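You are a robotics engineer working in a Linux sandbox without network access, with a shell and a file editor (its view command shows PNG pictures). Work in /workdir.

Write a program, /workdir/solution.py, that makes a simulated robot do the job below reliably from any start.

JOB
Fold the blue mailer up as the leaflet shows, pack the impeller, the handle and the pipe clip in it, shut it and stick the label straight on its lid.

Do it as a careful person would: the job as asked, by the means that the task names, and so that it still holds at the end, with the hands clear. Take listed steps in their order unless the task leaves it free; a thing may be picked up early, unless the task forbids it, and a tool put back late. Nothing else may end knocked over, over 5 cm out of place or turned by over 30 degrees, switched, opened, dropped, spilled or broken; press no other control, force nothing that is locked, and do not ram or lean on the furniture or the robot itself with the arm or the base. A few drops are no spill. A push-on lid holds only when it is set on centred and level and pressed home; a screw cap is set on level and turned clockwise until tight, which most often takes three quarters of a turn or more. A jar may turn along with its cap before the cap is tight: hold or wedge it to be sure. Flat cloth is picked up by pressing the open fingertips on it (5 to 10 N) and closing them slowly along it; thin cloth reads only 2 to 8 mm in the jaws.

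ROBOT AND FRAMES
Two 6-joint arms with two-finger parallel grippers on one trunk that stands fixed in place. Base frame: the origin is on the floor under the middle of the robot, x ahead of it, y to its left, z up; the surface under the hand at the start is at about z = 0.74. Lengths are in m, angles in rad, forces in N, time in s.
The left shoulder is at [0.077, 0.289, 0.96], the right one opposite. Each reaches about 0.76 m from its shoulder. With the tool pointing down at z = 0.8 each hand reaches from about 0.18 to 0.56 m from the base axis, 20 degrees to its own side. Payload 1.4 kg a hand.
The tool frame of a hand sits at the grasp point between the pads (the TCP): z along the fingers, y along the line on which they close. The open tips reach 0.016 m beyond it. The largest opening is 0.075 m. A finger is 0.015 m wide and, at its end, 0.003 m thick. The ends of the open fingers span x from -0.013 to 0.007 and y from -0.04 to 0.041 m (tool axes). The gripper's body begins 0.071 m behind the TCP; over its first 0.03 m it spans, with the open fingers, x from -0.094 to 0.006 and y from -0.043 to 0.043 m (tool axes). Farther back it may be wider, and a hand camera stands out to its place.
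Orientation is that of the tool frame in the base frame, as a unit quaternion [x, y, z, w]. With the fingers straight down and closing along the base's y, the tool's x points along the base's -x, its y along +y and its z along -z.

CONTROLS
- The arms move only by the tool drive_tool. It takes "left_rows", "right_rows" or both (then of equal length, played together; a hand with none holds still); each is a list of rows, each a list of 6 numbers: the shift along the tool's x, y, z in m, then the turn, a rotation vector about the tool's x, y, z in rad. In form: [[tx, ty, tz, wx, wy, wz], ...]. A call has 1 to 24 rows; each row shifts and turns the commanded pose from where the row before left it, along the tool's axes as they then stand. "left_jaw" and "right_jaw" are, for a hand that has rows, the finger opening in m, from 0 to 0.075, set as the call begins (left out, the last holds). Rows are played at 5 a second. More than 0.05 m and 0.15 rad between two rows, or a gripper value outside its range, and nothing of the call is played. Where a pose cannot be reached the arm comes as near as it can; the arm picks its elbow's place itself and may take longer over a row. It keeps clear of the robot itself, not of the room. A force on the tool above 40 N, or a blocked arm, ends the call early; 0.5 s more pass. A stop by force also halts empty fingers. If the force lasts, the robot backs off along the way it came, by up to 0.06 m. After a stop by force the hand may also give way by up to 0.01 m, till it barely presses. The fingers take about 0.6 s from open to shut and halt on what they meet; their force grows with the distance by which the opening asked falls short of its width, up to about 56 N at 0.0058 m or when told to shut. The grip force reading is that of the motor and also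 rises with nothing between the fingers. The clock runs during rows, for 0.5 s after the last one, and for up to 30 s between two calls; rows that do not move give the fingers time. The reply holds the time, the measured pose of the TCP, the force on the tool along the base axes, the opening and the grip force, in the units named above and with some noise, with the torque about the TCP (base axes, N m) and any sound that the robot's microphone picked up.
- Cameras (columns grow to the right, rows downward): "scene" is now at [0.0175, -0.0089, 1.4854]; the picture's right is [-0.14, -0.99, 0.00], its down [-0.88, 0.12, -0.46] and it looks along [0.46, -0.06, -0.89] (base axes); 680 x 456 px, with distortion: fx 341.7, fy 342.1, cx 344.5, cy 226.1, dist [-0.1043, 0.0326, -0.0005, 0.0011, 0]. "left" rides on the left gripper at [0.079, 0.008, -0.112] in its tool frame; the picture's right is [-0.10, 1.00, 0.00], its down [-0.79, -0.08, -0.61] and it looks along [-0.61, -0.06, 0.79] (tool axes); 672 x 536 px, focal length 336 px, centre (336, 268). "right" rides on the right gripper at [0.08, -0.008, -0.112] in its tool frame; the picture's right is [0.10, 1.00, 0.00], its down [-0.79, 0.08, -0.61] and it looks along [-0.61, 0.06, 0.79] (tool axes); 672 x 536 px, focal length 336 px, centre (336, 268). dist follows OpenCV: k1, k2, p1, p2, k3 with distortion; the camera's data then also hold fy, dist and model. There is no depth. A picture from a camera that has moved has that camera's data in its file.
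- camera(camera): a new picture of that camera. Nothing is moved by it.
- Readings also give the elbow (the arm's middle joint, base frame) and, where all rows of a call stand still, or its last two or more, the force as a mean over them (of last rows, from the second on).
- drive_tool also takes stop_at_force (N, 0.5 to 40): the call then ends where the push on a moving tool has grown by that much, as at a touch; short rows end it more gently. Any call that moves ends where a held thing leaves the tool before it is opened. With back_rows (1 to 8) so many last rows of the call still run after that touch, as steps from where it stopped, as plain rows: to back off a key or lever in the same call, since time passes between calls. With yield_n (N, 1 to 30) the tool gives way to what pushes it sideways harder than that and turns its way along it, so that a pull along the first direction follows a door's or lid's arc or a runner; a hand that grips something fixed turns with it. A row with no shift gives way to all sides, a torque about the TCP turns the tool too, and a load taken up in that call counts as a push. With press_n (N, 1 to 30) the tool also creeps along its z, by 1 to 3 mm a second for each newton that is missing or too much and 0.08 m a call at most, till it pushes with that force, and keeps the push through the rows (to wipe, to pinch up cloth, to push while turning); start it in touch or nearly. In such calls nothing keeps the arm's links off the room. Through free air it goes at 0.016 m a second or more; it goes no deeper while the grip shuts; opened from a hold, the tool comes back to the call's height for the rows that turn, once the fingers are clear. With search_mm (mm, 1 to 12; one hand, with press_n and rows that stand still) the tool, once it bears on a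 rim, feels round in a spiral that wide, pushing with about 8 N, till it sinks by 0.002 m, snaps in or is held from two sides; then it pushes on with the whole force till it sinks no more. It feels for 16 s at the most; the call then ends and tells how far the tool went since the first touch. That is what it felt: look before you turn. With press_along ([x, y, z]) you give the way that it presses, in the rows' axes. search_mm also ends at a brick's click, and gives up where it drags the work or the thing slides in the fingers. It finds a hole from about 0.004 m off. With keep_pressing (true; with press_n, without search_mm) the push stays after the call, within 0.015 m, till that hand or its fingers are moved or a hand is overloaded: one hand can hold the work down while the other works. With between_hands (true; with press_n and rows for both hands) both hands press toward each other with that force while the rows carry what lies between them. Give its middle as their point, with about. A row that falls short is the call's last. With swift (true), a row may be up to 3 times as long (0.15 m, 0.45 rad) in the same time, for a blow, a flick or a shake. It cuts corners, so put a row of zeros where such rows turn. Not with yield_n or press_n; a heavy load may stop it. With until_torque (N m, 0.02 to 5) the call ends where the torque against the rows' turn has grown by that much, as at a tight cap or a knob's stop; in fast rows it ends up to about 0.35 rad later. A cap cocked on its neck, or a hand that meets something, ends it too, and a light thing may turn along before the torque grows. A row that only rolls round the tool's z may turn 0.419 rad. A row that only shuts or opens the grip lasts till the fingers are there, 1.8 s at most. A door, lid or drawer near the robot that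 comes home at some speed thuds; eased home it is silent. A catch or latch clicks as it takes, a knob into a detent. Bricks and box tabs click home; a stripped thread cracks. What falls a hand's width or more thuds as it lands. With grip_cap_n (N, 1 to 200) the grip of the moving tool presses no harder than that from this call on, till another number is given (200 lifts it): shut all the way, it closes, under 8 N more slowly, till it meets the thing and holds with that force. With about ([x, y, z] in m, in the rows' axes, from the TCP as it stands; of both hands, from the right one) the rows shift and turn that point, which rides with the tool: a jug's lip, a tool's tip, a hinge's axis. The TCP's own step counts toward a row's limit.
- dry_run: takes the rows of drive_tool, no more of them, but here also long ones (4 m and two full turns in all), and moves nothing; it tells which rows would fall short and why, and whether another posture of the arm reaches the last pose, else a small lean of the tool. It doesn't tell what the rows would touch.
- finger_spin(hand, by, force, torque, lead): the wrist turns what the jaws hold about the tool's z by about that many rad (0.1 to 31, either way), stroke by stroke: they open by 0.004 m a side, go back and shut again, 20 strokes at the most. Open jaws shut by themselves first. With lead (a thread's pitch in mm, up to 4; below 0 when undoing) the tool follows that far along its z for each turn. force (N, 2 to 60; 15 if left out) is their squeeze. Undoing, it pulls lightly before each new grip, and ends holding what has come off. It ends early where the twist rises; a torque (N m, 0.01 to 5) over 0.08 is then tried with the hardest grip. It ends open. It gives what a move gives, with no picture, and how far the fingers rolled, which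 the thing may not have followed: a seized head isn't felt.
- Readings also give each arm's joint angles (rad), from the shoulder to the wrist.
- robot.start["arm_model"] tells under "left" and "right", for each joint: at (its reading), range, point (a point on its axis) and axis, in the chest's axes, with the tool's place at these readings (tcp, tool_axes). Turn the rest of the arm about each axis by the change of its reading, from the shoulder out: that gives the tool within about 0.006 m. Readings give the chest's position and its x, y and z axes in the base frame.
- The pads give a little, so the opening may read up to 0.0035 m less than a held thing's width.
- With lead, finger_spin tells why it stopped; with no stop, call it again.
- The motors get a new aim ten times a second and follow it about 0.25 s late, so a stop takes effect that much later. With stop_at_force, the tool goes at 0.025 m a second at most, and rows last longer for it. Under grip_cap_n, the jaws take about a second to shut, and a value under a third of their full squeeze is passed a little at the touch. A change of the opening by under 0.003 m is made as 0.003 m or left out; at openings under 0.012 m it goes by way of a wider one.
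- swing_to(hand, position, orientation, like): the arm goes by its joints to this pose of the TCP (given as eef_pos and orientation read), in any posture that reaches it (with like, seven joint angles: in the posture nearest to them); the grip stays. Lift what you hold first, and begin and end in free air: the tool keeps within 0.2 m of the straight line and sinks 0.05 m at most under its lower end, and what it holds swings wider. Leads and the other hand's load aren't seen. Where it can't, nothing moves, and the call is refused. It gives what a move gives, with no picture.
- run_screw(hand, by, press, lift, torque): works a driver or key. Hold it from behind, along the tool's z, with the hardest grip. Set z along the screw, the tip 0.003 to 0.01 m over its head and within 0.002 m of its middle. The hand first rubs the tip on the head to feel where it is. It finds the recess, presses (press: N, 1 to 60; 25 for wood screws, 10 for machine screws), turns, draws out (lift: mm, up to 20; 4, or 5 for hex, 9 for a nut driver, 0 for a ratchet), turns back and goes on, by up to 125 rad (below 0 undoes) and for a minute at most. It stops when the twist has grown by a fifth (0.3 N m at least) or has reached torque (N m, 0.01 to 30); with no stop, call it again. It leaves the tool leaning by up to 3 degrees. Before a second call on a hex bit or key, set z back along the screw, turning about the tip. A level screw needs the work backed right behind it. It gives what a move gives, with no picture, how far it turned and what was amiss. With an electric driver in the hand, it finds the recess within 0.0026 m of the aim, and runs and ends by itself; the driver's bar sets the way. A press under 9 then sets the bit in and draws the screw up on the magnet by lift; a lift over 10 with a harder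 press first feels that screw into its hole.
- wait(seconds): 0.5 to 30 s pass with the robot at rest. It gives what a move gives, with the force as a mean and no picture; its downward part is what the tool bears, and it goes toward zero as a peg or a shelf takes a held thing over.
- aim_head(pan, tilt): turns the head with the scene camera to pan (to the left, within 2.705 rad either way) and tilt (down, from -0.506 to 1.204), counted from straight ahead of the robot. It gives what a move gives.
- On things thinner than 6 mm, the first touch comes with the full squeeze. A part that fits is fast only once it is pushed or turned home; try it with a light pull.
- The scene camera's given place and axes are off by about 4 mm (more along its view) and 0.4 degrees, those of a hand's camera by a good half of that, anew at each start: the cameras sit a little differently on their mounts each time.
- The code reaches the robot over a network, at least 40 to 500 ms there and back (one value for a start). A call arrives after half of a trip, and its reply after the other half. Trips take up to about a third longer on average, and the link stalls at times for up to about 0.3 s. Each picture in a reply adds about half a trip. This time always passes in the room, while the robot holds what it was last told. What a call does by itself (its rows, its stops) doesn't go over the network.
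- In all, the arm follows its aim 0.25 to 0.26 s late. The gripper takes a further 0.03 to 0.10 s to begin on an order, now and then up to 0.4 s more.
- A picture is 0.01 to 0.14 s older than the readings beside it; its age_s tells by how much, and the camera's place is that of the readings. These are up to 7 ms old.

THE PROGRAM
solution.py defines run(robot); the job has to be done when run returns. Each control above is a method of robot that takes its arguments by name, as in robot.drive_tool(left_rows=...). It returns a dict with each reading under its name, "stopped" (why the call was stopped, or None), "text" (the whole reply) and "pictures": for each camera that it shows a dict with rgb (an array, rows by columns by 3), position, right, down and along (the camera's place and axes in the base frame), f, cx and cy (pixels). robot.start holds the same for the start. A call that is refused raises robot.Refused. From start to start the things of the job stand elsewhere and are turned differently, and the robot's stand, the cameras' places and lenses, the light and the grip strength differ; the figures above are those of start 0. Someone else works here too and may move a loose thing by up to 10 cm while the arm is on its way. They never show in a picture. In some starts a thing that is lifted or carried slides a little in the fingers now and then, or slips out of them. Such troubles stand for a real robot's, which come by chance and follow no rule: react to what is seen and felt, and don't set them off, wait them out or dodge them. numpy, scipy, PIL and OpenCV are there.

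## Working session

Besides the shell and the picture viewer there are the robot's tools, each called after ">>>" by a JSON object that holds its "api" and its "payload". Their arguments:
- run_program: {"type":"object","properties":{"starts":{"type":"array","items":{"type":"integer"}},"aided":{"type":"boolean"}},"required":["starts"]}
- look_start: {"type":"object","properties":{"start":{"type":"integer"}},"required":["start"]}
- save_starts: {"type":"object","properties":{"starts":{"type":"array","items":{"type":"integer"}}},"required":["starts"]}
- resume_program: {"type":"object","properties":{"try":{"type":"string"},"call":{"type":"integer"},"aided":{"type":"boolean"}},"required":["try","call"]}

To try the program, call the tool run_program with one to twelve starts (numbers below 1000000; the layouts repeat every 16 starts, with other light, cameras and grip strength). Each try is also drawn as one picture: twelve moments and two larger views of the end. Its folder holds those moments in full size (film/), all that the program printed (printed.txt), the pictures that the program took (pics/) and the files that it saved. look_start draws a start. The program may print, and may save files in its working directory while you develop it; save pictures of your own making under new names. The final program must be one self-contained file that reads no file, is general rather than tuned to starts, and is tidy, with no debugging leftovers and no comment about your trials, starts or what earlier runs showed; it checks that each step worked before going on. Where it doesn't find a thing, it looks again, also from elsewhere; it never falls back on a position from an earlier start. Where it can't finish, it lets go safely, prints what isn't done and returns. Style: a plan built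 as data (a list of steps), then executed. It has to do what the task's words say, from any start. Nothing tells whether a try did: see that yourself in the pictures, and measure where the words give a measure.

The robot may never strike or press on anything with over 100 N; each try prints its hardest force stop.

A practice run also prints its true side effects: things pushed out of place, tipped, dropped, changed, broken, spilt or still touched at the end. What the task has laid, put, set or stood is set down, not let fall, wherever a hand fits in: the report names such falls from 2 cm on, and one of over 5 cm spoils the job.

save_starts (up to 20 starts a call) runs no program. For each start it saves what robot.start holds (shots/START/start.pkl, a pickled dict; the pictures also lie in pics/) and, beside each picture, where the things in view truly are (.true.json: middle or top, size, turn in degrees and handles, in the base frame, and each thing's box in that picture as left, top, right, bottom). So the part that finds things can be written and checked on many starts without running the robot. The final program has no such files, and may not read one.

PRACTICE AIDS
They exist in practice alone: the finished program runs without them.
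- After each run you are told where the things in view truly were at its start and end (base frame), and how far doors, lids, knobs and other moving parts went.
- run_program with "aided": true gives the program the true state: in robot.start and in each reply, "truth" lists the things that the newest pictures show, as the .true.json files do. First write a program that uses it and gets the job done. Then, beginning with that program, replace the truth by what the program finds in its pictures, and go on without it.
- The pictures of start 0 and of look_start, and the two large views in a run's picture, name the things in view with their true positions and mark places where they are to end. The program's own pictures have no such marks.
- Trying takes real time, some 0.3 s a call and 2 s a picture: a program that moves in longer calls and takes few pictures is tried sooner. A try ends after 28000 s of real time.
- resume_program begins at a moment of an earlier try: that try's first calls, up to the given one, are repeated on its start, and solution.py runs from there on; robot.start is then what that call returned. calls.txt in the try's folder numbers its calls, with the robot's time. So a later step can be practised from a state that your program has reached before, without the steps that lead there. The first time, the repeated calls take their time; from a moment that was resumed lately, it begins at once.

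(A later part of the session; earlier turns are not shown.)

```bash
cd /workdir/src; cat e_rig.py; cat x/com.py; cat z_dev.py; cat x/x7.py; cat mk.py
```

```text
# ---------------------------------------------------------------- the robot

class Rig:
    """The robot's controls in terms of true fingertip poses, and what is known of the scene."""

    def __init__(self, robot):
        self.robot = robot
        self.arms = {hand: Arm(hand, robot.start) for hand in HANDS}
        self.mailer = Tracker(self.arms)
        self.clicks = 0

    def call(self, control, **arguments):
        reply = getattr(self.robot, control)(**arguments)
        self.clicks += sum(line.count("click") for line in reply["text"].split("\n") if line.startswith("heard"))
        if "left_joint angles" in reply:
            for arm in self.arms.values():
                arm.read(reply)
            self.mailer.follow_holder()
        return reply

    def wait(self, seconds):
        self.call("wait", seconds=float(seconds))

    def picture(self, camera):
        view = View(camera, self.call("camera", camera=camera)["pictures"][camera])
        self.mailer.prepare(view)
        return view

    def look(self, camera):
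        return self.mailer.update(self.picture(camera))

    def measure(self, name, likely, low, high, *cameras):
        """A crease's angle in degrees, from the first of the cameras that sees its panel well."""
        self.mailer.expect(name, likely, 10)
        for camera in cameras:
            if self.mailer.find(self.picture(camera), name, low, high) >= 8 and self.mailer.doubt(name) < 2:
                return self.mailer.angle(name)
        return None

    def spot(self, hand, x, y, z, *attitude):
        """A pose in the mailer's frame, with y counted toward the hand's own side."""
        return self.at(x, SIGN[hand] * y, z, aim(hand, *attitude))

    def at(self, x, y, z, axes):
        """A pose given in the mailer's frame, in millimetres."""
        return self.mailer.frame @ pose(np.array([x, y, z]) * MM, axes)

    def along(self, x, y, z):
        return self.mailer.frame[:3, :3] @ np.array([x, y, z], float)

    def where(self, hand):
        """The fingertips in the mailer's frame, in millimetres."""
        return carry(inverse(self.mailer.frame), self.arms[hand].tip[:3, 3]) / MM

    def play(self, commands, rest, options):
        """Send joint commands to the arms as rows, followed by rest rows that stand still."""
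        rows = {hand: [] for hand in commands}
        for k in range(max(map(len, commands.values())) + rest):
            ends = {hand: (self.arms[hand].sent, qs[min(k, len(qs) - 1)]) for hand, qs in commands.items()}
            steps = [self.arms[hand].step(*ends[hand]) for hand in ends]
            n = 1 + int(max(max(np.linalg.norm(s[:3]) / 0.045, np.linalg.norm(s[3:]) / 0.135) for s in steps))
            for hand, (a, b) in ends.items():
                qs = np.linspace(a, b, n + 1)
                rows[hand] += [self.arms[hand].step(*pair).tolist() for pair in zip(qs, qs[1:])]
                self.arms[hand].sent = b
        for k in range(0, len(rows[hand]), 24):
            reply = self.call("drive_tool", **{hand + "_rows": rows[hand][k:k + 24] for hand in rows}, **options)
            if reply["stopped"] or "out of reach" in reply["text"]:
                for hand in rows:
                    self.arms[hand].resync()
                kind = Slipped if "left the tool" in reply["text"] else Trouble
                raise kind(f"the move was cut short: {reply['stopped'] or 'out of reach'}")

    def move(self, hand, targets, force=(0, 0, 0), step=25, swing=6, jaw=None, settle=0, rest=2, contact=TIP,
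             loaded=False, **options):
        """Take the fingertips through the targets, step mm and swing degrees a row.

        force is the push of the fingertips (one, or one for each target); settle is how often a
        remaining miss is corrected. Unless the hand is loaded, card that leaves the fingers is no trouble."""
        arm = self.arms[hand]
        targets = targets if isinstance(targets, list) else [targets]
        path, forces = [arm.goal], []
        for target, push in zip(targets, np.broadcast_to(force, (len(targets), 3))):
            piece = between(path[-1], target, step * MM, swing * DEG)
            path += piece
            forces += [push] * len(piece)
        if jaw is not None:
            options[hand + "_jaw"] = jaw * MM
        before, path = arm.q, path[1:]
        for again in (True, True, True, False):
            try:
                self.play({hand: arm.commands(path, forces, contact)}, rest, options)
                break
            except Slipped:
                if loaded or not again:
                    raise
                k = np.argmin([np.linalg.norm((place - arm.tip)[:3, 3]) for place in path])
                path, forces = path[k:], forces[k:]
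        for _ in range(settle):
            if np.linalg.norm((arm.tip - path[-1])[:3, 3]) < 0.9 * MM:
                break
            arm.learn(before)
            before = arm.q
            self.play({hand: arm.commands(path[-1:], forces[-1:])}, 1, {})


def init(rig):
    rig.reseed(True)
    for h in HANDS: park(rig,h)
    rig.look('scene')
def both(rig,targets,forces,n,jaw=None):
    rig.play({h:rig.arms[h].commands(targets[h],[np.array(forces[h],float)]*len(targets[h])) for h in targets},2,{})
def slide(rig,x,y,yaw,pts=((0,125),(0,-125))):
    F0=rig.mailer.x[:3].copy(); F1=np.array([x,y,yaw*DEG]); P=dict(zip(HANDS,pts)); R={h:aim(h,75,12,0) for h in HANDS}
    def at(h,t,z=3):
        f=F0+(F1-F0)*t; return pose(carry(pose((*f[:2],TABLE),turn((0,0,f[2]))),np.array([*P[h],z])*MM),R[h])
    for h in HANDS:
        rig.move(h,[at(h,0,120),at(h,0,50)],jaw=0); rig.look(h); rig.move(h,at(h,0,10),settle=1); rig.move(h,at(h,0),step=3,force=(0,0,-8))
    n=int(max(np.linalg.norm((at(h,1)-at(h,0))[:3,3]) for h in HANDS)/0.008)+2
    pull={h:np.r_[3*(at(h,1)-at(h,0))[:2,3]/np.linalg.norm((at(h,1)-at(h,0))[:2,3]),-8] for h in HANDS}
    start={h:(rig.arms[h].tip-at(h,0))[:3,3]*(1,1,0) for h in HANDS}; rig.show('start',*HANDS)
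    both(rig,{h:[pose(start[h])@at(h,t) for t in np.linspace(0,1,n)[1:]] for h in HANDS},pull,n); rig.show('slid',*HANDS)
    shift=dict(start)
    for _ in range(1):
        err={h:((at(h,1)-rig.arms[h].tip)[:3,3]+start[h])*(1,1,0) for h in HANDS}; shift={h:shift[h]+err[h] for h in HANDS}
        both(rig,{h:[pose(shift[h])@at(h,1)] for h in HANDS},pull,1); rig.show(f'slid',*HANDS)
    rig.mailer.x[:3]=F0+0.85*(F1-F0); rig.mailer.shaken(12,3)
    both(rig,{h:[rig.arms[h].tip] for h in HANDS},{h:(0,0,-3) for h in HANDS},1)
    both(rig,{h:[pose((0,0,z))@rig.arms[h].goal for z in(0.005,0.015,0.04,0.07,0.11,0.15)] for h in HANDS},{h:(0,0,0) for h in HANDS},1)
    for h in HANDS: park(rig,h)
    rig.look('scene'); rig.show('placed')
# ---- dev harness
import pickle, traceback, zlib, base64, time
np.set_printoptions(precision=1, suppress=True, linewidth=200)
TN={'front wall':'front','back wall':'back','lid':'lid','tuck flap':'tuck'}
for _s in HANDS: TN.update({f'{_s} outer wall':f'{_s} outer',f'{_s} wall top':f'{_s} top',f'{_s} inner wall':f'{_s} inner',f'{_s} front ear':f'{_s} front ear',f'{_s} back ear':f'{_s} back ear',f'{_s} lid wing':f'{_s} wing'})
def short(n): return ''.join(w[0] for w in n.split()) if ' ' in n else n
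class DevRig(Rig):
    seed=False; clicks=0
    def __init__(s,robot):
        super().__init__(robot); s.truth={}; s.n=0; s.t=0; s.fresh={}; s.note(robot.start)
    def note(s,r):
        s.t=r.get('t',s.t)
        if r.get('truth'): s.fresh={}
        for t in r.get('truth',[]):
            s.truth[t['name']]=t
            if t['name'][12:] in TN and 'now' in t: s.fresh[TN[t['name'][12:]]]=t['now']
        x=[l for l in r['text'].split('\n') if not l.startswith(('left_','right_','chest','head','t:','taken')) and 'joints allow' not in l]
        if x or r['stopped']: print('  !!',s.n,str(x)[:90])
    def call(s,control,**a):
        r=super().call(control,**a); s.n+=1; s.note(r)
        if control=='camera': s.pic=r['pictures'][a['camera']]
        return r
    def state(rig): return dict(arms={h:rig.arms[h].__dict__ for h in HANDS},mailer={n:v for n,v in rig.mailer.__dict__.items() if n!='arms'},rig={n:v for n,v in rig.__dict__.items() if n not in('robot','pic','arms','mailer')})
    def reseed(s,pos=False):
        m=s.truth['blue mailer']; k=s.mailer
        d=np.r_[m['centre'][:2],(m['yaw']+90)*DEG]-k.x[:3]
        if pos or np.abs(d[:2]).max()>0.012 or abs(d[2])>3*DEG: k.x[:3]+=d; k.shaken(4,1.5)
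        for n,a in s.fresh.items(): k.expect(n,a,1.5)
    def picture(s,c):
        if s.seed: s.reseed()
        v=super().picture(c); s.view=None
        pickle.dump((c,s.pic,s.state(),s.fresh),open(f'look{s.n:03d}.pkl','wb'))
        return v
    def look(s,c):
        t0=s.arms[c].tip if c in HANDS else None; f0=s.mailer.frame
        i,ok=super().look(c)
        if t0 is not None and (ok.sum()<0.75*len(i) or np.linalg.norm(((inverse(s.mailer.frame)@s.arms[c].tip)-(inverse(f0)@t0))[:3,3])>0.005): print(f'  look{s.n} {c} {ok.sum()}/{len(i)} d',((inverse(s.mailer.frame)@s.arms[c].tip)-(inverse(f0)@t0))[:3,3]*1000)
        return i,ok
    def measure(s,name,likely,*a):
        r=super().measure(name,likely,*a); s.show(f"  measure {name} likely {likely:.0f} -> {'None' if r is None else '%.1f+-%.1f'%(r,s.mailer.doubt(name))} true {s.fresh.get(name,'?')}"); return r
    def show(s,tag,*hs):
        o=f'{tag} #{s.n} '
        for h in hs: o+=f"{h[0]}:{s.where(h)} F{np.round(s.arms[h].force@s.mailer.frame[:3,:3]).astype(int)} j{s.arms[h].jaw*1000:.1f}/{getattr(s.arms[h],'squeeze',0):.0f} "
        m=s.truth.get('blue mailer')
        if m: o+=f"box({m['centre'][0]*1000:.0f},{m['centre'][1]*1000:.0f},{m['yaw']+90:.0f}{',t%d'%m['tilt'] if m['tilt'] else ''}) "+f"e({s.mailer.x[0]*1e3-m['centre'][0]*1e3:.0f},{s.mailer.x[1]*1e3-m['centre'][1]*1e3:.0f},{s.mailer.x[2]/DEG-m['yaw']-90:.0f}) "+' '.join(f'{short(n)}={a:.0f}' for n,a in sorted(s.fresh.items()) if abs(a)>1.5)
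        print(o)
def restore(st,robot=None):
    rig=DevRig.__new__(DevRig); rig.robot=robot
    rig.arms={h:Arm.__new__(Arm) for h in HANDS}; rig.mailer=Tracker.__new__(Tracker)
    for h in HANDS: rig.arms[h].__dict__.update(st['arms'][h]); rig.arms[h].limits[2,0]=STRAIGHT_ELBOW
    rig.mailer.holder=None; rig.mailer.__dict__.update(st['mailer'],arms=rig.arms); rig.__dict__.update(st['rig'])
    rig.mailer.seen_at={h:v if type(v) is tuple else (v,rig.arms[h].load) for h,v in rig.mailer.seen_at.items()}; return rig
def run(robot):
    k0=0
    if RESUME:
        k0,st=pickle.loads(zlib.decompress(base64.b64decode(RESUME))); rig=restore(st,robot)
    else: rig=DevRig(robot)
    if type(robot).__name__=='Mock': robot.attach(rig)
    try:
        for k,(f,*a) in list(enumerate(DEV))[k0:]:
            print('==',k,f.__name__,*a,f'@{rig.n} t={rig.t}')
            rig.stage=k; pickle.dump((k,rig.state()),open(f'ck{k}.pkl','wb'))
            if f is stop: break
            f(rig,*a)
    except Exception as e: print('EXC',repr(e),[(f.name,f.lineno) for f in traceback.extract_tb(e.__traceback__)][1:])
def stop(rig): pass
def fix(rig):
    for n in ('front','back'): rig.mailer.expect(n,88.5,1)
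def lk(rig): rig.look('scene'); rig.show('scene')
DEV=[(stop,)]*26+[(let_wall_go,'right'),(carry_box,'left',0.40,0.06),(let_wall_go,'left'),(hold_ridge,'left'),(fold_tuck,'right'),(fold_wing,'right'),(hold_ridge,'right'),(let_go,'left'),(fold_wing,'left'),(shut_lid,'left'),(let_go,'right'),(lk,),(stop,)]
#!/usr/bin/env python3
"mk.py exp.py [run stage]: build a dev solution, optionally resuming at a stage of an earlier run"
import sys,glob,zlib,base64,pickle,os,py_compile
os.chdir('/workdir/src'); s=''.join(open(f).read() for f in sorted(glob.glob('[a-y]_*.py')))+open('z_dev.py').read()+open('x/com.py').read()+open(sys.argv[1]).read()
r='None'
if len(sys.argv)>2:
    d=glob.glob(f'../runs/{int(sys.argv[2]):03d}_*')[0]; b=open(f'{d}/ck{sys.argv[3]}.pkl','rb').read(); r=repr(base64.b64encode(zlib.compress(b)))
    print('resume',os.path.basename(d),pickle.loads(b)[1]['rig']['n'])
open('../solution.py','w').write(s+f'\nRESUME={r}\n'); py_compile.compile('../solution.py',doraise=True)
```

```bash
cd /workdir/src; cat f_fold.py
```

```text
# ---------------------------------------------------------------- folding

UP = np.array([0, 0, 1.0])
ELASTIC, KEPT = 13, 0.63
YIELD = {"front": 0.14, "back": 0.14, "lid": 0.13, "tuck": 0.12}


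def settles(top):
    """The angle that a crease keeps after it was held at top degrees."""
    return max(0, KEPT * (top - ELASTIC))


def raised(target, mm):
    return pose(UP * mm * MM) @ target


def beside(rig, hand, target, x, y, z):
    """The target shifted along the mailer's axes, by mm, with y counted toward the hand's own side."""
    return pose(rig.along(x, SIGN[hand] * y, z) * MM) @ target


def park(rig, hand):
    rig.move(hand, pose((0.28, SIGN[hand] * 0.36, 0.97), aim(hand)), step=40, swing=8)


def hold(rig, hand, x, y, attitude, force=24, z=3):
    """Press the card to the table."""
    def place(over):
        return rig.spot(hand, x, y, z + over, *attitude)

    rig.move(hand, [place(125 - z), place(42)], jaw=0)
    rig.look(hand)
    rig.move(hand, place(7), settle=2)
    rig.move(hand, place(0), step=3, force=-4 * UP)
    rig.move(hand, place(0), force=-force * UP)
    rig.mailer.shaken(1.5, 0.5)
    rig.show("hold", hand)


def let_go(rig, hand, rise=100):
    here = rig.arms[hand].goal
    rig.move(hand, here, force=-4 * UP)
    rig.move(hand, raised(here, 12), step=4)
    rig.move(hand, raised(here, rise))
    rig.mailer.shaken(2, 0.7)


class Arc:
    """The way of a fingertip round a crease: x, y on the flat blank, off mm outside the card."""

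    def __init__(self, rig, hand, name, x, y, off, attitude):
        self.rig, self.hand, self.name, self.attitude = rig, hand, name, attitude
        self.local = np.array([x, y, -off]) * MM
        panel = PANELS[name]
        self.out = np.cross(UP, panel.axis)
        self.radius = (self.local - panel.point) @ self.out
        self.bias = np.zeros(3)

    def place(self, degrees, beyond=0):
        point = carry(self.rig.mailer.posed(self.name, degrees), self.local + self.out * beyond * MM)
        axes = aim(self.hand, *self.attitude(degrees)) if callable(self.attitude) else self.attitude
        return pose(point + self.bias, self.rig.mailer.frame[:3, :3] @ axes)

    def push(self, degrees, inward=0):
        axes = self.rig.mailer.posed(self.name, degrees)[:3, :3]
        torque = YIELD.get(self.name, 0.045) * np.clip(degrees / ELASTIC, 0, 1)
        return axes @ (UP * torque / self.radius - self.out * inward)

    def polar(self):
        """How far the fingertip is beyond its place (mm), and the crease's angle that it stands for."""
        tip = carry(inverse(self.rig.mailer.posed(self.name, 0)), self.rig.arms[self.hand].tip[:3, 3] - self.bias)
        tip -= PANELS[self.name].point
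        angle = (np.arctan2(tip[2], tip @ self.out) - np.arctan2(self.local[2], self.radius)) / DEG
        return (np.hypot(tip[2], tip @ self.out) - np.hypot(self.local[2], self.radius)) / MM, (angle + 90) % 360 - 90

    def follow(self, start, top, inward=0, stride=22):
        """Push the panel round to top degrees, making up for the arm's give on the way."""
        shift, aimed, now = np.zeros(3), start, start
        for _ in range(int((top - start) / stride) + 7):
            angles = np.linspace(aimed, min(top, now + np.clip(0.6 * (top - now), 5, stride)), 5)[1:]
            aimed = angles[-1]
            self.rig.move(self.hand, [pose(shift) @ self.place(a) for a in angles], step=6,
                          force=[self.push(a, inward) for a in angles])
            miss = (self.place(aimed) - self.rig.arms[self.hand].tip)[:3, 3]
            if inward:
                radial = self.rig.mailer.posed(self.name, aimed)[:3, :3] @ self.out
                miss -= radial * (miss @ radial)
            shift = np.clip(shift + 0.7 * miss, -0.025, 0.025)
            beyond, now = self.polar()
            self.rig.mailer.expect(self.name, now, 8)
            if VERBOSE: self.rig.call('camera',camera=self.hand); self.rig.show(f"   arc {aimed:.0f} now {now:.0f} b{beyond:.0f}", self.hand)
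            if now > top - 1.5 or beyond < -12:
                break
        self.rig.show(f"  arc {aimed:.0f} now {now:.0f} b{beyond:.0f} shift{shift*1e3}", self.hand)
        return now

    def back_to(self, start, end):
        angles = np.linspace(start, end, 2 + int(abs(start - end) / 8))[1:]
        self.rig.mailer.expect(self.name, max(end, settles(start)), 8)
        self.rig.move(self.hand, [self.place(a) for a in angles], step=10)


VERBOSE = 0


def prise_wing(rig, hand, press=7):
    """Lift a lid wing by pressing on its edge, so that it stays a little off the table."""
    wing = hand + " wing"
    arc = Arc(rig, hand, wing, 192, SIGN[hand] * 135.7, 0, aim(hand, 0, 18))
    for top in (21, 25, 30, 35):
        rig.move(hand, [raised(arc.place(0, 10), 70), raised(arc.place(0, 10), 20)], jaw=0, settle=1)
        rig.look(hand)
        rig.move(hand, raised(arc.place(0, 7), 5), settle=2)
        rig.move(hand, raised(arc.place(0, 7), -1), step=2, force=-2 * UP)
        ramp = np.linspace(0.15, 1, 7)
        rig.move(hand, [raised(arc.place(0, 7 - 9 * k), -1) for k in ramp],
                 force=[arc.push(0, press * k) - 2 * UP for k in ramp])
        arc.bias = (rig.arms[hand].tip - arc.place(0))[:3, 3] + UP * 1.5 * MM
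        rig.show("edge", hand)
        reached = arc.follow(0, top, press, 12)
        arc.bias = np.zeros(3)
        rig.wait(2)
        rig.move(hand, [arc.place(reached - 3, 16), scoop(rig, hand, 186, 152, 28, 66)], step=7, jaw=0)
        rig.mailer.shaken(2, 1)
        kept = rig.measure(wing, 8, -2, 30, hand, "scene")
        if kept is not None and kept > 5.5:
            return
    raise Trouble("the lid's wing doesn't come off the table")


def scoop(rig, hand, x, y, z, side):
    """The pose that has the tip of the open hand's lower pad at this place."""
    return rig.spot(hand, x, y, z, 0, 18, side) @ pose((0, -SIGN[hand] * 37.5 * MM, 0))


def lift_back(rig, hand):
    """Slide the lower finger under the wing and the lid, and lift them till the back wall keeps an angle."""
    s = SIGN[hand]
    rig.move(hand, scoop(rig, hand, 186, 152, 22, 66), jaw=75, settle=1)
    rig.look(hand)
    rig.move(hand, scoop(rig, hand, 186, 146, 7, 66), settle=2)
    rig.move(hand, [scoop(rig, hand, 186, y, z, 66) for y, z in ((144, 2), (120, 2))], step=4, force=-1.5 * UP)
    rig.call("camera", camera=hand); rig.show("in", hand)
    rig.move(hand, [scoop(rig, hand, 186, y, z, 67) for y, z in ((105, 6), (85, 8), (64, 9))], step=5,
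             force=[rig.along(0, -s * f, 0.5) for f in (0.5, 1, 1.5)])
    rig.call("camera", camera=hand); rig.show("root", hand)
    angles = np.array([10, 20, 32, 44, 54])
    arc = [scoop(rig, hand, 56.5 + 130 * cos(a), 64, 130 * sin(a), min(84, 67 + a)) for a in angles]
    rig.move(hand, arc, step=6, force=[rig.along(-sin(a), -s * 0.5, cos(a)) * min(1.3, a / 12) for a in angles])
    rig.call("camera", camera=hand); rig.show("up", hand)
    rig.wait(3)
    rig.move(hand, [arc[2], scoop(rig, hand, 182, 70, 28, 76), scoop(rig, hand, 182, 165, 28, 72)], step=10)
    rig.mailer.shaken(3, 1.5)
    rig.mailer.expect("lid", 2, 3)
    rig.mailer.expect(hand + " wing", 8, 4)
    kept = rig.measure("back", 21, 0, 45, "scene", hand)
    if kept is None or kept < 12:
        raise Trouble("the back wall doesn't come off the table")


def behind_lid(rig, hand, lean):
    """Put the fingertips behind the tuck flap, from the side. Returns their way round the back crease."""
    def attitude(a):
        return np.interp(a, [90, 140], [0, 12]), np.interp(a, [90, 140], [lean, 8]), np.interp(a, [90, 140], [72, 52])

    arc = Arc(rig, hand, "back", 258, SIGN[hand] * 58, 15, attitude)
    start = rig.mailer.angle("back") - 2
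    rig.move(hand, [beside(rig, hand, arc.place(start), -20, 110, 30), beside(rig, hand, arc.place(start), 0, 36, 16)],
             jaw=0, settle=1)
    rig.look(hand)
    rig.move(hand, arc.place(start), step=10, settle=1)
    return arc, start


def leave_lid(rig, hand, arc, reached):
    """Let the back wall spring back, and see where it stays."""
    arc.back_to(reached, 72)
    rig.move(hand, [beside(rig, hand, arc.place(72), 0, 75, 30), rig.spot(hand, 30, 230, 190, 0, 10, 40)])
    rig.mailer.expect("lid", 1, 3)
    return rig.measure("back", 86, 60, 102, "scene", hand)


def raise_back(rig, hand):
    """Push the back wall upright by the tuck flap, lay it over the base and press its crease."""
    other, s = OTHER[hand], SIGN[hand]
    arc, start = behind_lid(rig, hand, 15)
    arc.back_to(arc.follow(start, 92, stride=25), 40)
    let_go(rig, other, 50)
    hold(rig, other, 20, 148, (0, 4, 25), force=18)
    arc.follow(40, 142, stride=25)
    way = [Arc(rig, hand, "back", x, s * y, off, aim(hand, *posture)) for x, y, off, posture in
           ((225, 52, 10, (25, 8, 40)), (185, 46, 6, (45, 10, 25)), (150, 42, 4, (65, 12, 10)), (112, 40, 3, (75, 12, 0)))]
    root = way[-1]
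    rig.move(hand, [part.place(a) for part, a in zip(way, (140, 137, 135, 133))], step=10,
             force=[part.push(135) for part in way])
    press = 3
    for _ in range(7):
        rig.move(hand, root.place(147), step=3, force=press * root.push(147) * root.radius / YIELD["back"], rest=8)
        rig.show(f"press {press:.1f} polar {root.polar()[1]:.1f}", hand)
        press = np.clip(press + 0.3 * (148 - root.polar()[1]), 2, 12)
    rig.move(hand, [part.place(125) for part in (*way[::-1], arc)], step=12)
    for side in HANDS:
        rig.mailer.expect(side + " back ear", -8, 5)
    leave_lid(rig, hand, arc, 125)
    let_go(rig, other, 110)


def flatten_wing(rig, hand):
    """Pinch the wing and the lid together, so that the wing clears the side wall later on."""
    def place(out):
        grip = pose(np.array([190, SIGN[hand] * (68 + out), out / 12]) * MM, about("y", 90) @ aim(hand, 90, 55))
        return rig.mailer.poses["lid"] @ grip

    rig.move(hand, [raised(place(110), 30), place(85)], jaw=50, settle=1)
    rig.look(hand)
    rig.move(hand, place(0), step=12, settle=1)
    rig.move(hand, place(0), jaw=0, rest=8)
    rig.call("camera", camera=hand); rig.show("pinched", hand)
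    rig.move(hand, place(0), jaw=40, rest=3)
    rig.move(hand, [place(85), raised(place(120), 30)], step=15)
    rig.mailer.shaken(2, 1)
    rig.mailer.expect("back", rig.mailer.angle("back"), 4)
    rig.measure(hand + " wing", 4, -8, 20, hand, "scene")


def right_back(rig, hand):
    """Undo the lean that the back wall has taken."""
    arc, start = behind_lid(rig, hand, 25)
    leave_lid(rig, hand, arc, arc.follow(start, 103))


def grip_place(hand, y, radius, lean):
    """The fingertips' pose on the flat front wall, for a grip from its free edge."""
    return pose(np.array([-56.5 - radius, SIGN[hand] * y, 0]) * MM, about("y", -90) @ aim(hand, 90, lean))


def swing_front(rig, hand, grip, start, end, press=3):
    """Turn the gripped front wall about its crease, the table bearing the base."""
    angles = np.linspace(start, end, 2 + int(abs(end - start) / 8))[1:]
    rig.move(hand, [rig.mailer.posed("front", a) @ grip for a in angles], force=-press * UP, step=10)
    rig.mailer.expect("front", end, 3)


def raise_front(rig, hand):
    """Rock the blank back by its lid, take the front wall out of the air and fold it on the table."""
    other, back = OTHER[hand], rig.mailer.angle("back")
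    lid = Arc(rig, other, "back", 222, SIGN[other] * 10, -5, lambda a: (35, 45, -20))
    grip = grip_place(hand, 45, 36, 32)
    fork = pose(rig.along(-12, 0, 15) * MM) @ rig.mailer.posed("front", 58) @ grip
    rig.move(other, [raised(lid.place(back + 24), 10), lid.place(back + 7)], settle=1)
    rig.move(hand, [pose(rig.along(-32, -SIGN[other] * 20, 50) * MM) @ fork, pose(rig.along(-32, 0, 12) * MM) @ fork], jaw=56, settle=1)
    rig.look(hand)
    rig.move(other, [lid.place(back - a, -a / 4) for a in (0, 10, 20, 30, 40)], step=7)
    rig.call("camera", camera=hand); rig.show("tipped", other)
    rig.move(hand, fork, step=8, settle=1)
    rig.call("camera", camera=hand); rig.show("fork", hand)
    rig.move(hand, fork, jaw=18)
    rig.move(other, [lid.place(back - a) for a in (30, 15, 0, -12)], step=12)
    rig.move(hand, fork, jaw=0, rest=4)
    rig.call("camera", camera=hand); rig.show("shut", hand)
    rig.move(other, rig.spot(other, 40, 210, 200, 0, 10, 30))
    rig.move(hand, rig.mailer.posed("front", 58) @ grip, force=-3 * UP, step=5)
    rig.call("camera", camera=hand); rig.show("down", hand)
    swing_front(rig, hand, grip, 58, 102)
    rig.wait(5)
    rig.call("camera", camera="scene"); rig.show("over", hand)
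    swing_front(rig, hand, grip, 102, 60, 1)
    rig.move(hand, rig.arms[hand].goal, jaw=30, rest=3)
    rig.mailer.shaken(10, 4)
    rig.mailer.expect("back", back - 16, 6)
    rig.measure("front", 55, 35, 80, "scene", hand)


def hold_front(rig, hand, y=25, lean=35):
    """Take the front wall by its faces and hold it upright on the table."""
    grip, start = grip_place(hand, y, 38, lean), max(58, rig.mailer.angle("front"))

    def place(back):
        return rig.mailer.posed("front", start) @ grip @ pose((0, 0, -back * MM))

    rig.move(hand, place(55), jaw=40, settle=1)
    rig.look(hand)
    rig.move(hand, place(0), step=10, settle=1)
    rig.move(hand, place(0), jaw=0, rest=4)
    swing_front(rig, hand, grip, start, 85, 4)
    bear_down(rig, hand, 10)
    rig.mailer.shaken(4, 2)
    rig.mailer.expect("front", 85, 3)
    rig.look(hand)
    rig.look("scene")
    rig.mailer.ride(hand)
    rig.show("held", hand)


def survey(rig, hand):
    """Take the hand's camera over its side of the box."""
    rig.move(hand, rig.spot(hand, -8, 100, 135, 90, 12, -10))


def fold_ear(rig, hand, wall):
    """Swing an ear into the box and on, until it rests along the side."""
    def attitude(b):
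        if wall == "front":
            return np.interp(b, [0, 30], [75, 90]), 50, np.interp(b, [0, 30, 125, 150], [-12, 0, 0, 8])
        return np.interp(b, [30, 100], [0, -25]), np.interp(b, [30, 100], [7, 0]), np.interp(b, [30, 100], [54, 62])

    arc = Arc(rig, hand, f"{hand} {wall} ear", -92 if wall == "front" else 76, SIGN[hand] * 122, 6, attitude)
    top, kept = 148, rig.mailer.angle(arc.name)
    rig.mailer.expect(arc.name, kept, 4)
    for _ in range(3):
        start = min(40, kept - 24)
        rig.move(hand, [beside(rig, hand, arc.place(start), 0, 48, up) for up in (80, 15)], jaw=0, settle=1)
        rig.look(hand)
        rig.move(hand, arc.place(start), step=10, settle=1)
        reached = arc.follow(start, top)
        rig.wait(6)
        arc.back_to(reached, 60)
        rig.move(hand, [raised(arc.place(55, 30), 10), raised(arc.place(55, 55), 60)])
        survey(rig, hand)
        rig.mailer.shaken(2, 1)
        rig.mailer.expect("back", rig.mailer.angle("back"), 8)
        kept = rig.measure(arc.name, settles(reached), -12, 110, hand, "scene")
        if kept is None:
            kept = settles(reached)
        if kept > 80:
            return
        top = min(160, reached + 8)
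    raise Trouble(f"the {arc.name} springs back to {kept:.0f} degrees")


def bear_down(rig, hand, force):
    rig.move(hand, rig.arms[hand].goal, force=-force * UP)


def astride(rig, hand, y, z, jaw, side):
    """The pose that has the outer of the two fingertips at y, z beside the box."""
    place = rig.spot(hand, np.interp(z, [20, 55], [23, -4]), y, z, 0, np.interp(z, [20, 55], [46, 36]), side)
    return place @ pose((0, -SIGN[hand] * jaw / 2 * MM, 0))


def wipe_wall(rig, hand, stations):
    """With the outer finger backing the outer wall, wipe the inner wall down and against it."""
    shift, arm = np.zeros(3), rig.arms[hand]
    for z, jaw, side, inward in stations:
        target = astride(rig, hand, 91, z, jaw, side)
        rig.move(hand, pose(shift) @ target, step=4, swing=4, force=rig.along(0, -SIGN[hand] * inward, -inward), jaw=jaw)
        miss = (target - arm.tip)[:3, 3]
        shift = np.clip(shift + 0.6 * (miss - rig.along(0, 1, 0) * (miss @ rig.along(0, 1, 0))), -0.02, 0.02)
        rig.call("camera", camera=hand); rig.show(f"stroke {z} {jaw} {shift*1e3}", hand)


def leave_wall(rig, hand):
    rig.move(hand, astride(rig, hand, 104, 36, 50, 5), jaw=50, step=6)
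    rig.move(hand, [astride(rig, hand, y, z, 75, side) for y, z, side in ((115, 56, 25), (145, 56, 50), (185, 90, 55))],
             jaw=75, step=12)
    rig.call("camera", camera=hand); rig.show(f"left", hand)


def curl_wall(rig, hand, edge, roll):
    """Raise a side's outer wall and roll its inner wall over the ears."""
    s, other, inner = SIGN[hand], OTHER[hand], hand + " inner"
    held, frame = rig.arms[other].goal, rig.mailer.frame

    def rolled(degrees):
        return frame @ pivot(np.array([0, -s * edge * MM, 0]), (s * degrees * DEG, 0, 0)) @ inverse(frame) @ held

    def finger(total, jaw, lean, side):
        """The pose that has the inner finger on the inner wall, at total degrees from flat."""
        curl = max(0, total - 90) / 2
        point = carry(rig.mailer.posed(inner, curl, curl, min(90, total)), np.array([-4, s * 203, -3]) * MM)
        axes = rig.mailer.frame[:3, :3] @ aim(hand, 0, lean, side)
        return pose(point + axes[:, 1] * s * (jaw / 2 + 2) * MM, axes)

    rig.move(hand, rig.spot(hand, 0, 250, 50, 0, 15, 64), jaw=0, settle=1)
    rig.look(hand)
    bear_down(rig, other, 3)
    rig.mailer.ride(None)
    grip = rig.arms[other].q
    rig.move(other, [rolled(roll * k / 3) for k in (1, 2, 3)], force=-2 * UP, swing=3)
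    rig.move(hand, rig.spot(hand, 0, 185, 46, 0, 15, 64), step=12)
    rig.move(other, [rolled(roll * k / 3) for k in (2, 1, 0)], force=-4 * UP, swing=3)
    rig.mailer.holder, rig.mailer.held_at = other, grip
    bear_down(rig, other, 8)
    rig.mailer.shaken(3, 1)
    rig.move(hand, [finger(a, 0, lean, side) for a, lean, side in ((35, 15, 64), (50, 20, 64), (70, 30, 60), (88, 36, 55))],
             step=9, force=rig.along(0, -s * 0.7, 0.5))
    rig.call("camera", camera=hand); rig.show("up", hand)
    rig.move(hand, finger(100, 60, 36, 52), jaw=60, step=10)
    rig.move(hand, [finger(130, 60, 36, 45), finger(158, 60, 36, 36)], step=6, force=rig.along(0, -s * 1.5, -1))


WIPE = ((57, 48, 26, 4), (56, 38, 14, 4), (50, 34, 2, 4), (40, 32, 0, 3.5), (28, 30, 0, 3), (20, 30, 0, 2.5), (19, 30, 0, 2))


def lock_wall(rig, hand):
    """Pinch the inner wall to the outer one, and ease the pinch while the palm presses the ridge home."""
    arm = rig.arms[hand]
    clicks = rig.clicks
    for down in (20, 27, 33):
        rig.move(hand, arm.tip, jaw=0, grip_cap_n=32, force=rig.along(0, -SIGN[hand], 1), rest=9)
        rig.call("camera", camera=hand); rig.show(f"close", hand)
        seat = raised(arm.tip, -6)
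        rig.move(hand, [seat] * 3, force=[-down * k * UP for k in (0.3, 0.7, 1)], contact=PALM, rest=4)
        rig.show(f"press {down}", hand)
        rig.move(hand, seat, force=-down * UP, contact=PALM, jaw=13, grip_cap_n=200, rest=5)
        rig.call("camera", camera=hand); rig.show(f"eased", hand)
        rig.move(hand, raised(seat, 8), jaw=20)
        if rig.clicks >= clicks + 2:
            break
    else:
        leave_wall(rig, hand)
        raise Trouble(f"the tabs of the {hand} wall didn't click")
    for name, degrees in (("outer", 90), ("top", 90), ("inner", 90), ("front ear", 90), ("back ear", 90)):
        rig.mailer.expect(f"{hand} {name}", degrees, 1)


def hold_wall(rig, hand):
    """Hold the box by the locked side wall that the fingers are astride."""
    rig.mailer.ride(None)
    rig.move(hand, raised(rig.arms[hand].tip, 5), jaw=7, rest=5)
    bear_down(rig, hand, 4)
    rig.mailer.ride(hand)
    rig.show("wall held", hand)


def let_wall_go(rig, hand):
    if rig.mailer.holder == hand:
        rig.mailer.ride(None)
    here = rig.arms[hand].tip
    rig.move(hand, here, jaw=32, rest=3)
    rig.move(hand, [beside(rig, hand, here, -30, 0, 62), beside(rig, hand, here, -50, 110, 120)], step=15)
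    rig.mailer.shaken(4, 2)


def let_front_go(rig, hand):
    here = rig.arms[hand].goal
    rig.move(hand, here, jaw=30, rest=3)
    rig.move(hand, [here @ pose((0, 0, -0.06)), rig.spot(hand, -20, 170, 150, 80, 15, -10)])
    rig.mailer.shaken(4, 2)
    rig.mailer.expect("front", 86, 3)
    rig.look(hand)
    rig.look("scene")


def carry_box(rig, hand, x, y, yaw=0):
    """Slide the held box to a place on the table."""
    for _ in range(2):
        change = pose((x, y, TABLE), about("z", yaw)) @ inverse(rig.mailer.frame)
        rig.move(hand, raised(change @ rig.arms[hand].goal, 2), step=10, swing=4, loaded=True)
        rig.move(hand, raised(rig.arms[hand].goal, -2), force=-8 * UP, loaded=True)
        rig.mailer.shaken(3, 1.5)
        rig.look("scene")
        rig.show("carried", hand)
        if np.hypot(*(rig.mailer.x[:2] - (x, y))) < 0.012 and abs(rig.mailer.x[2] / DEG - yaw) < 4:
            return
```

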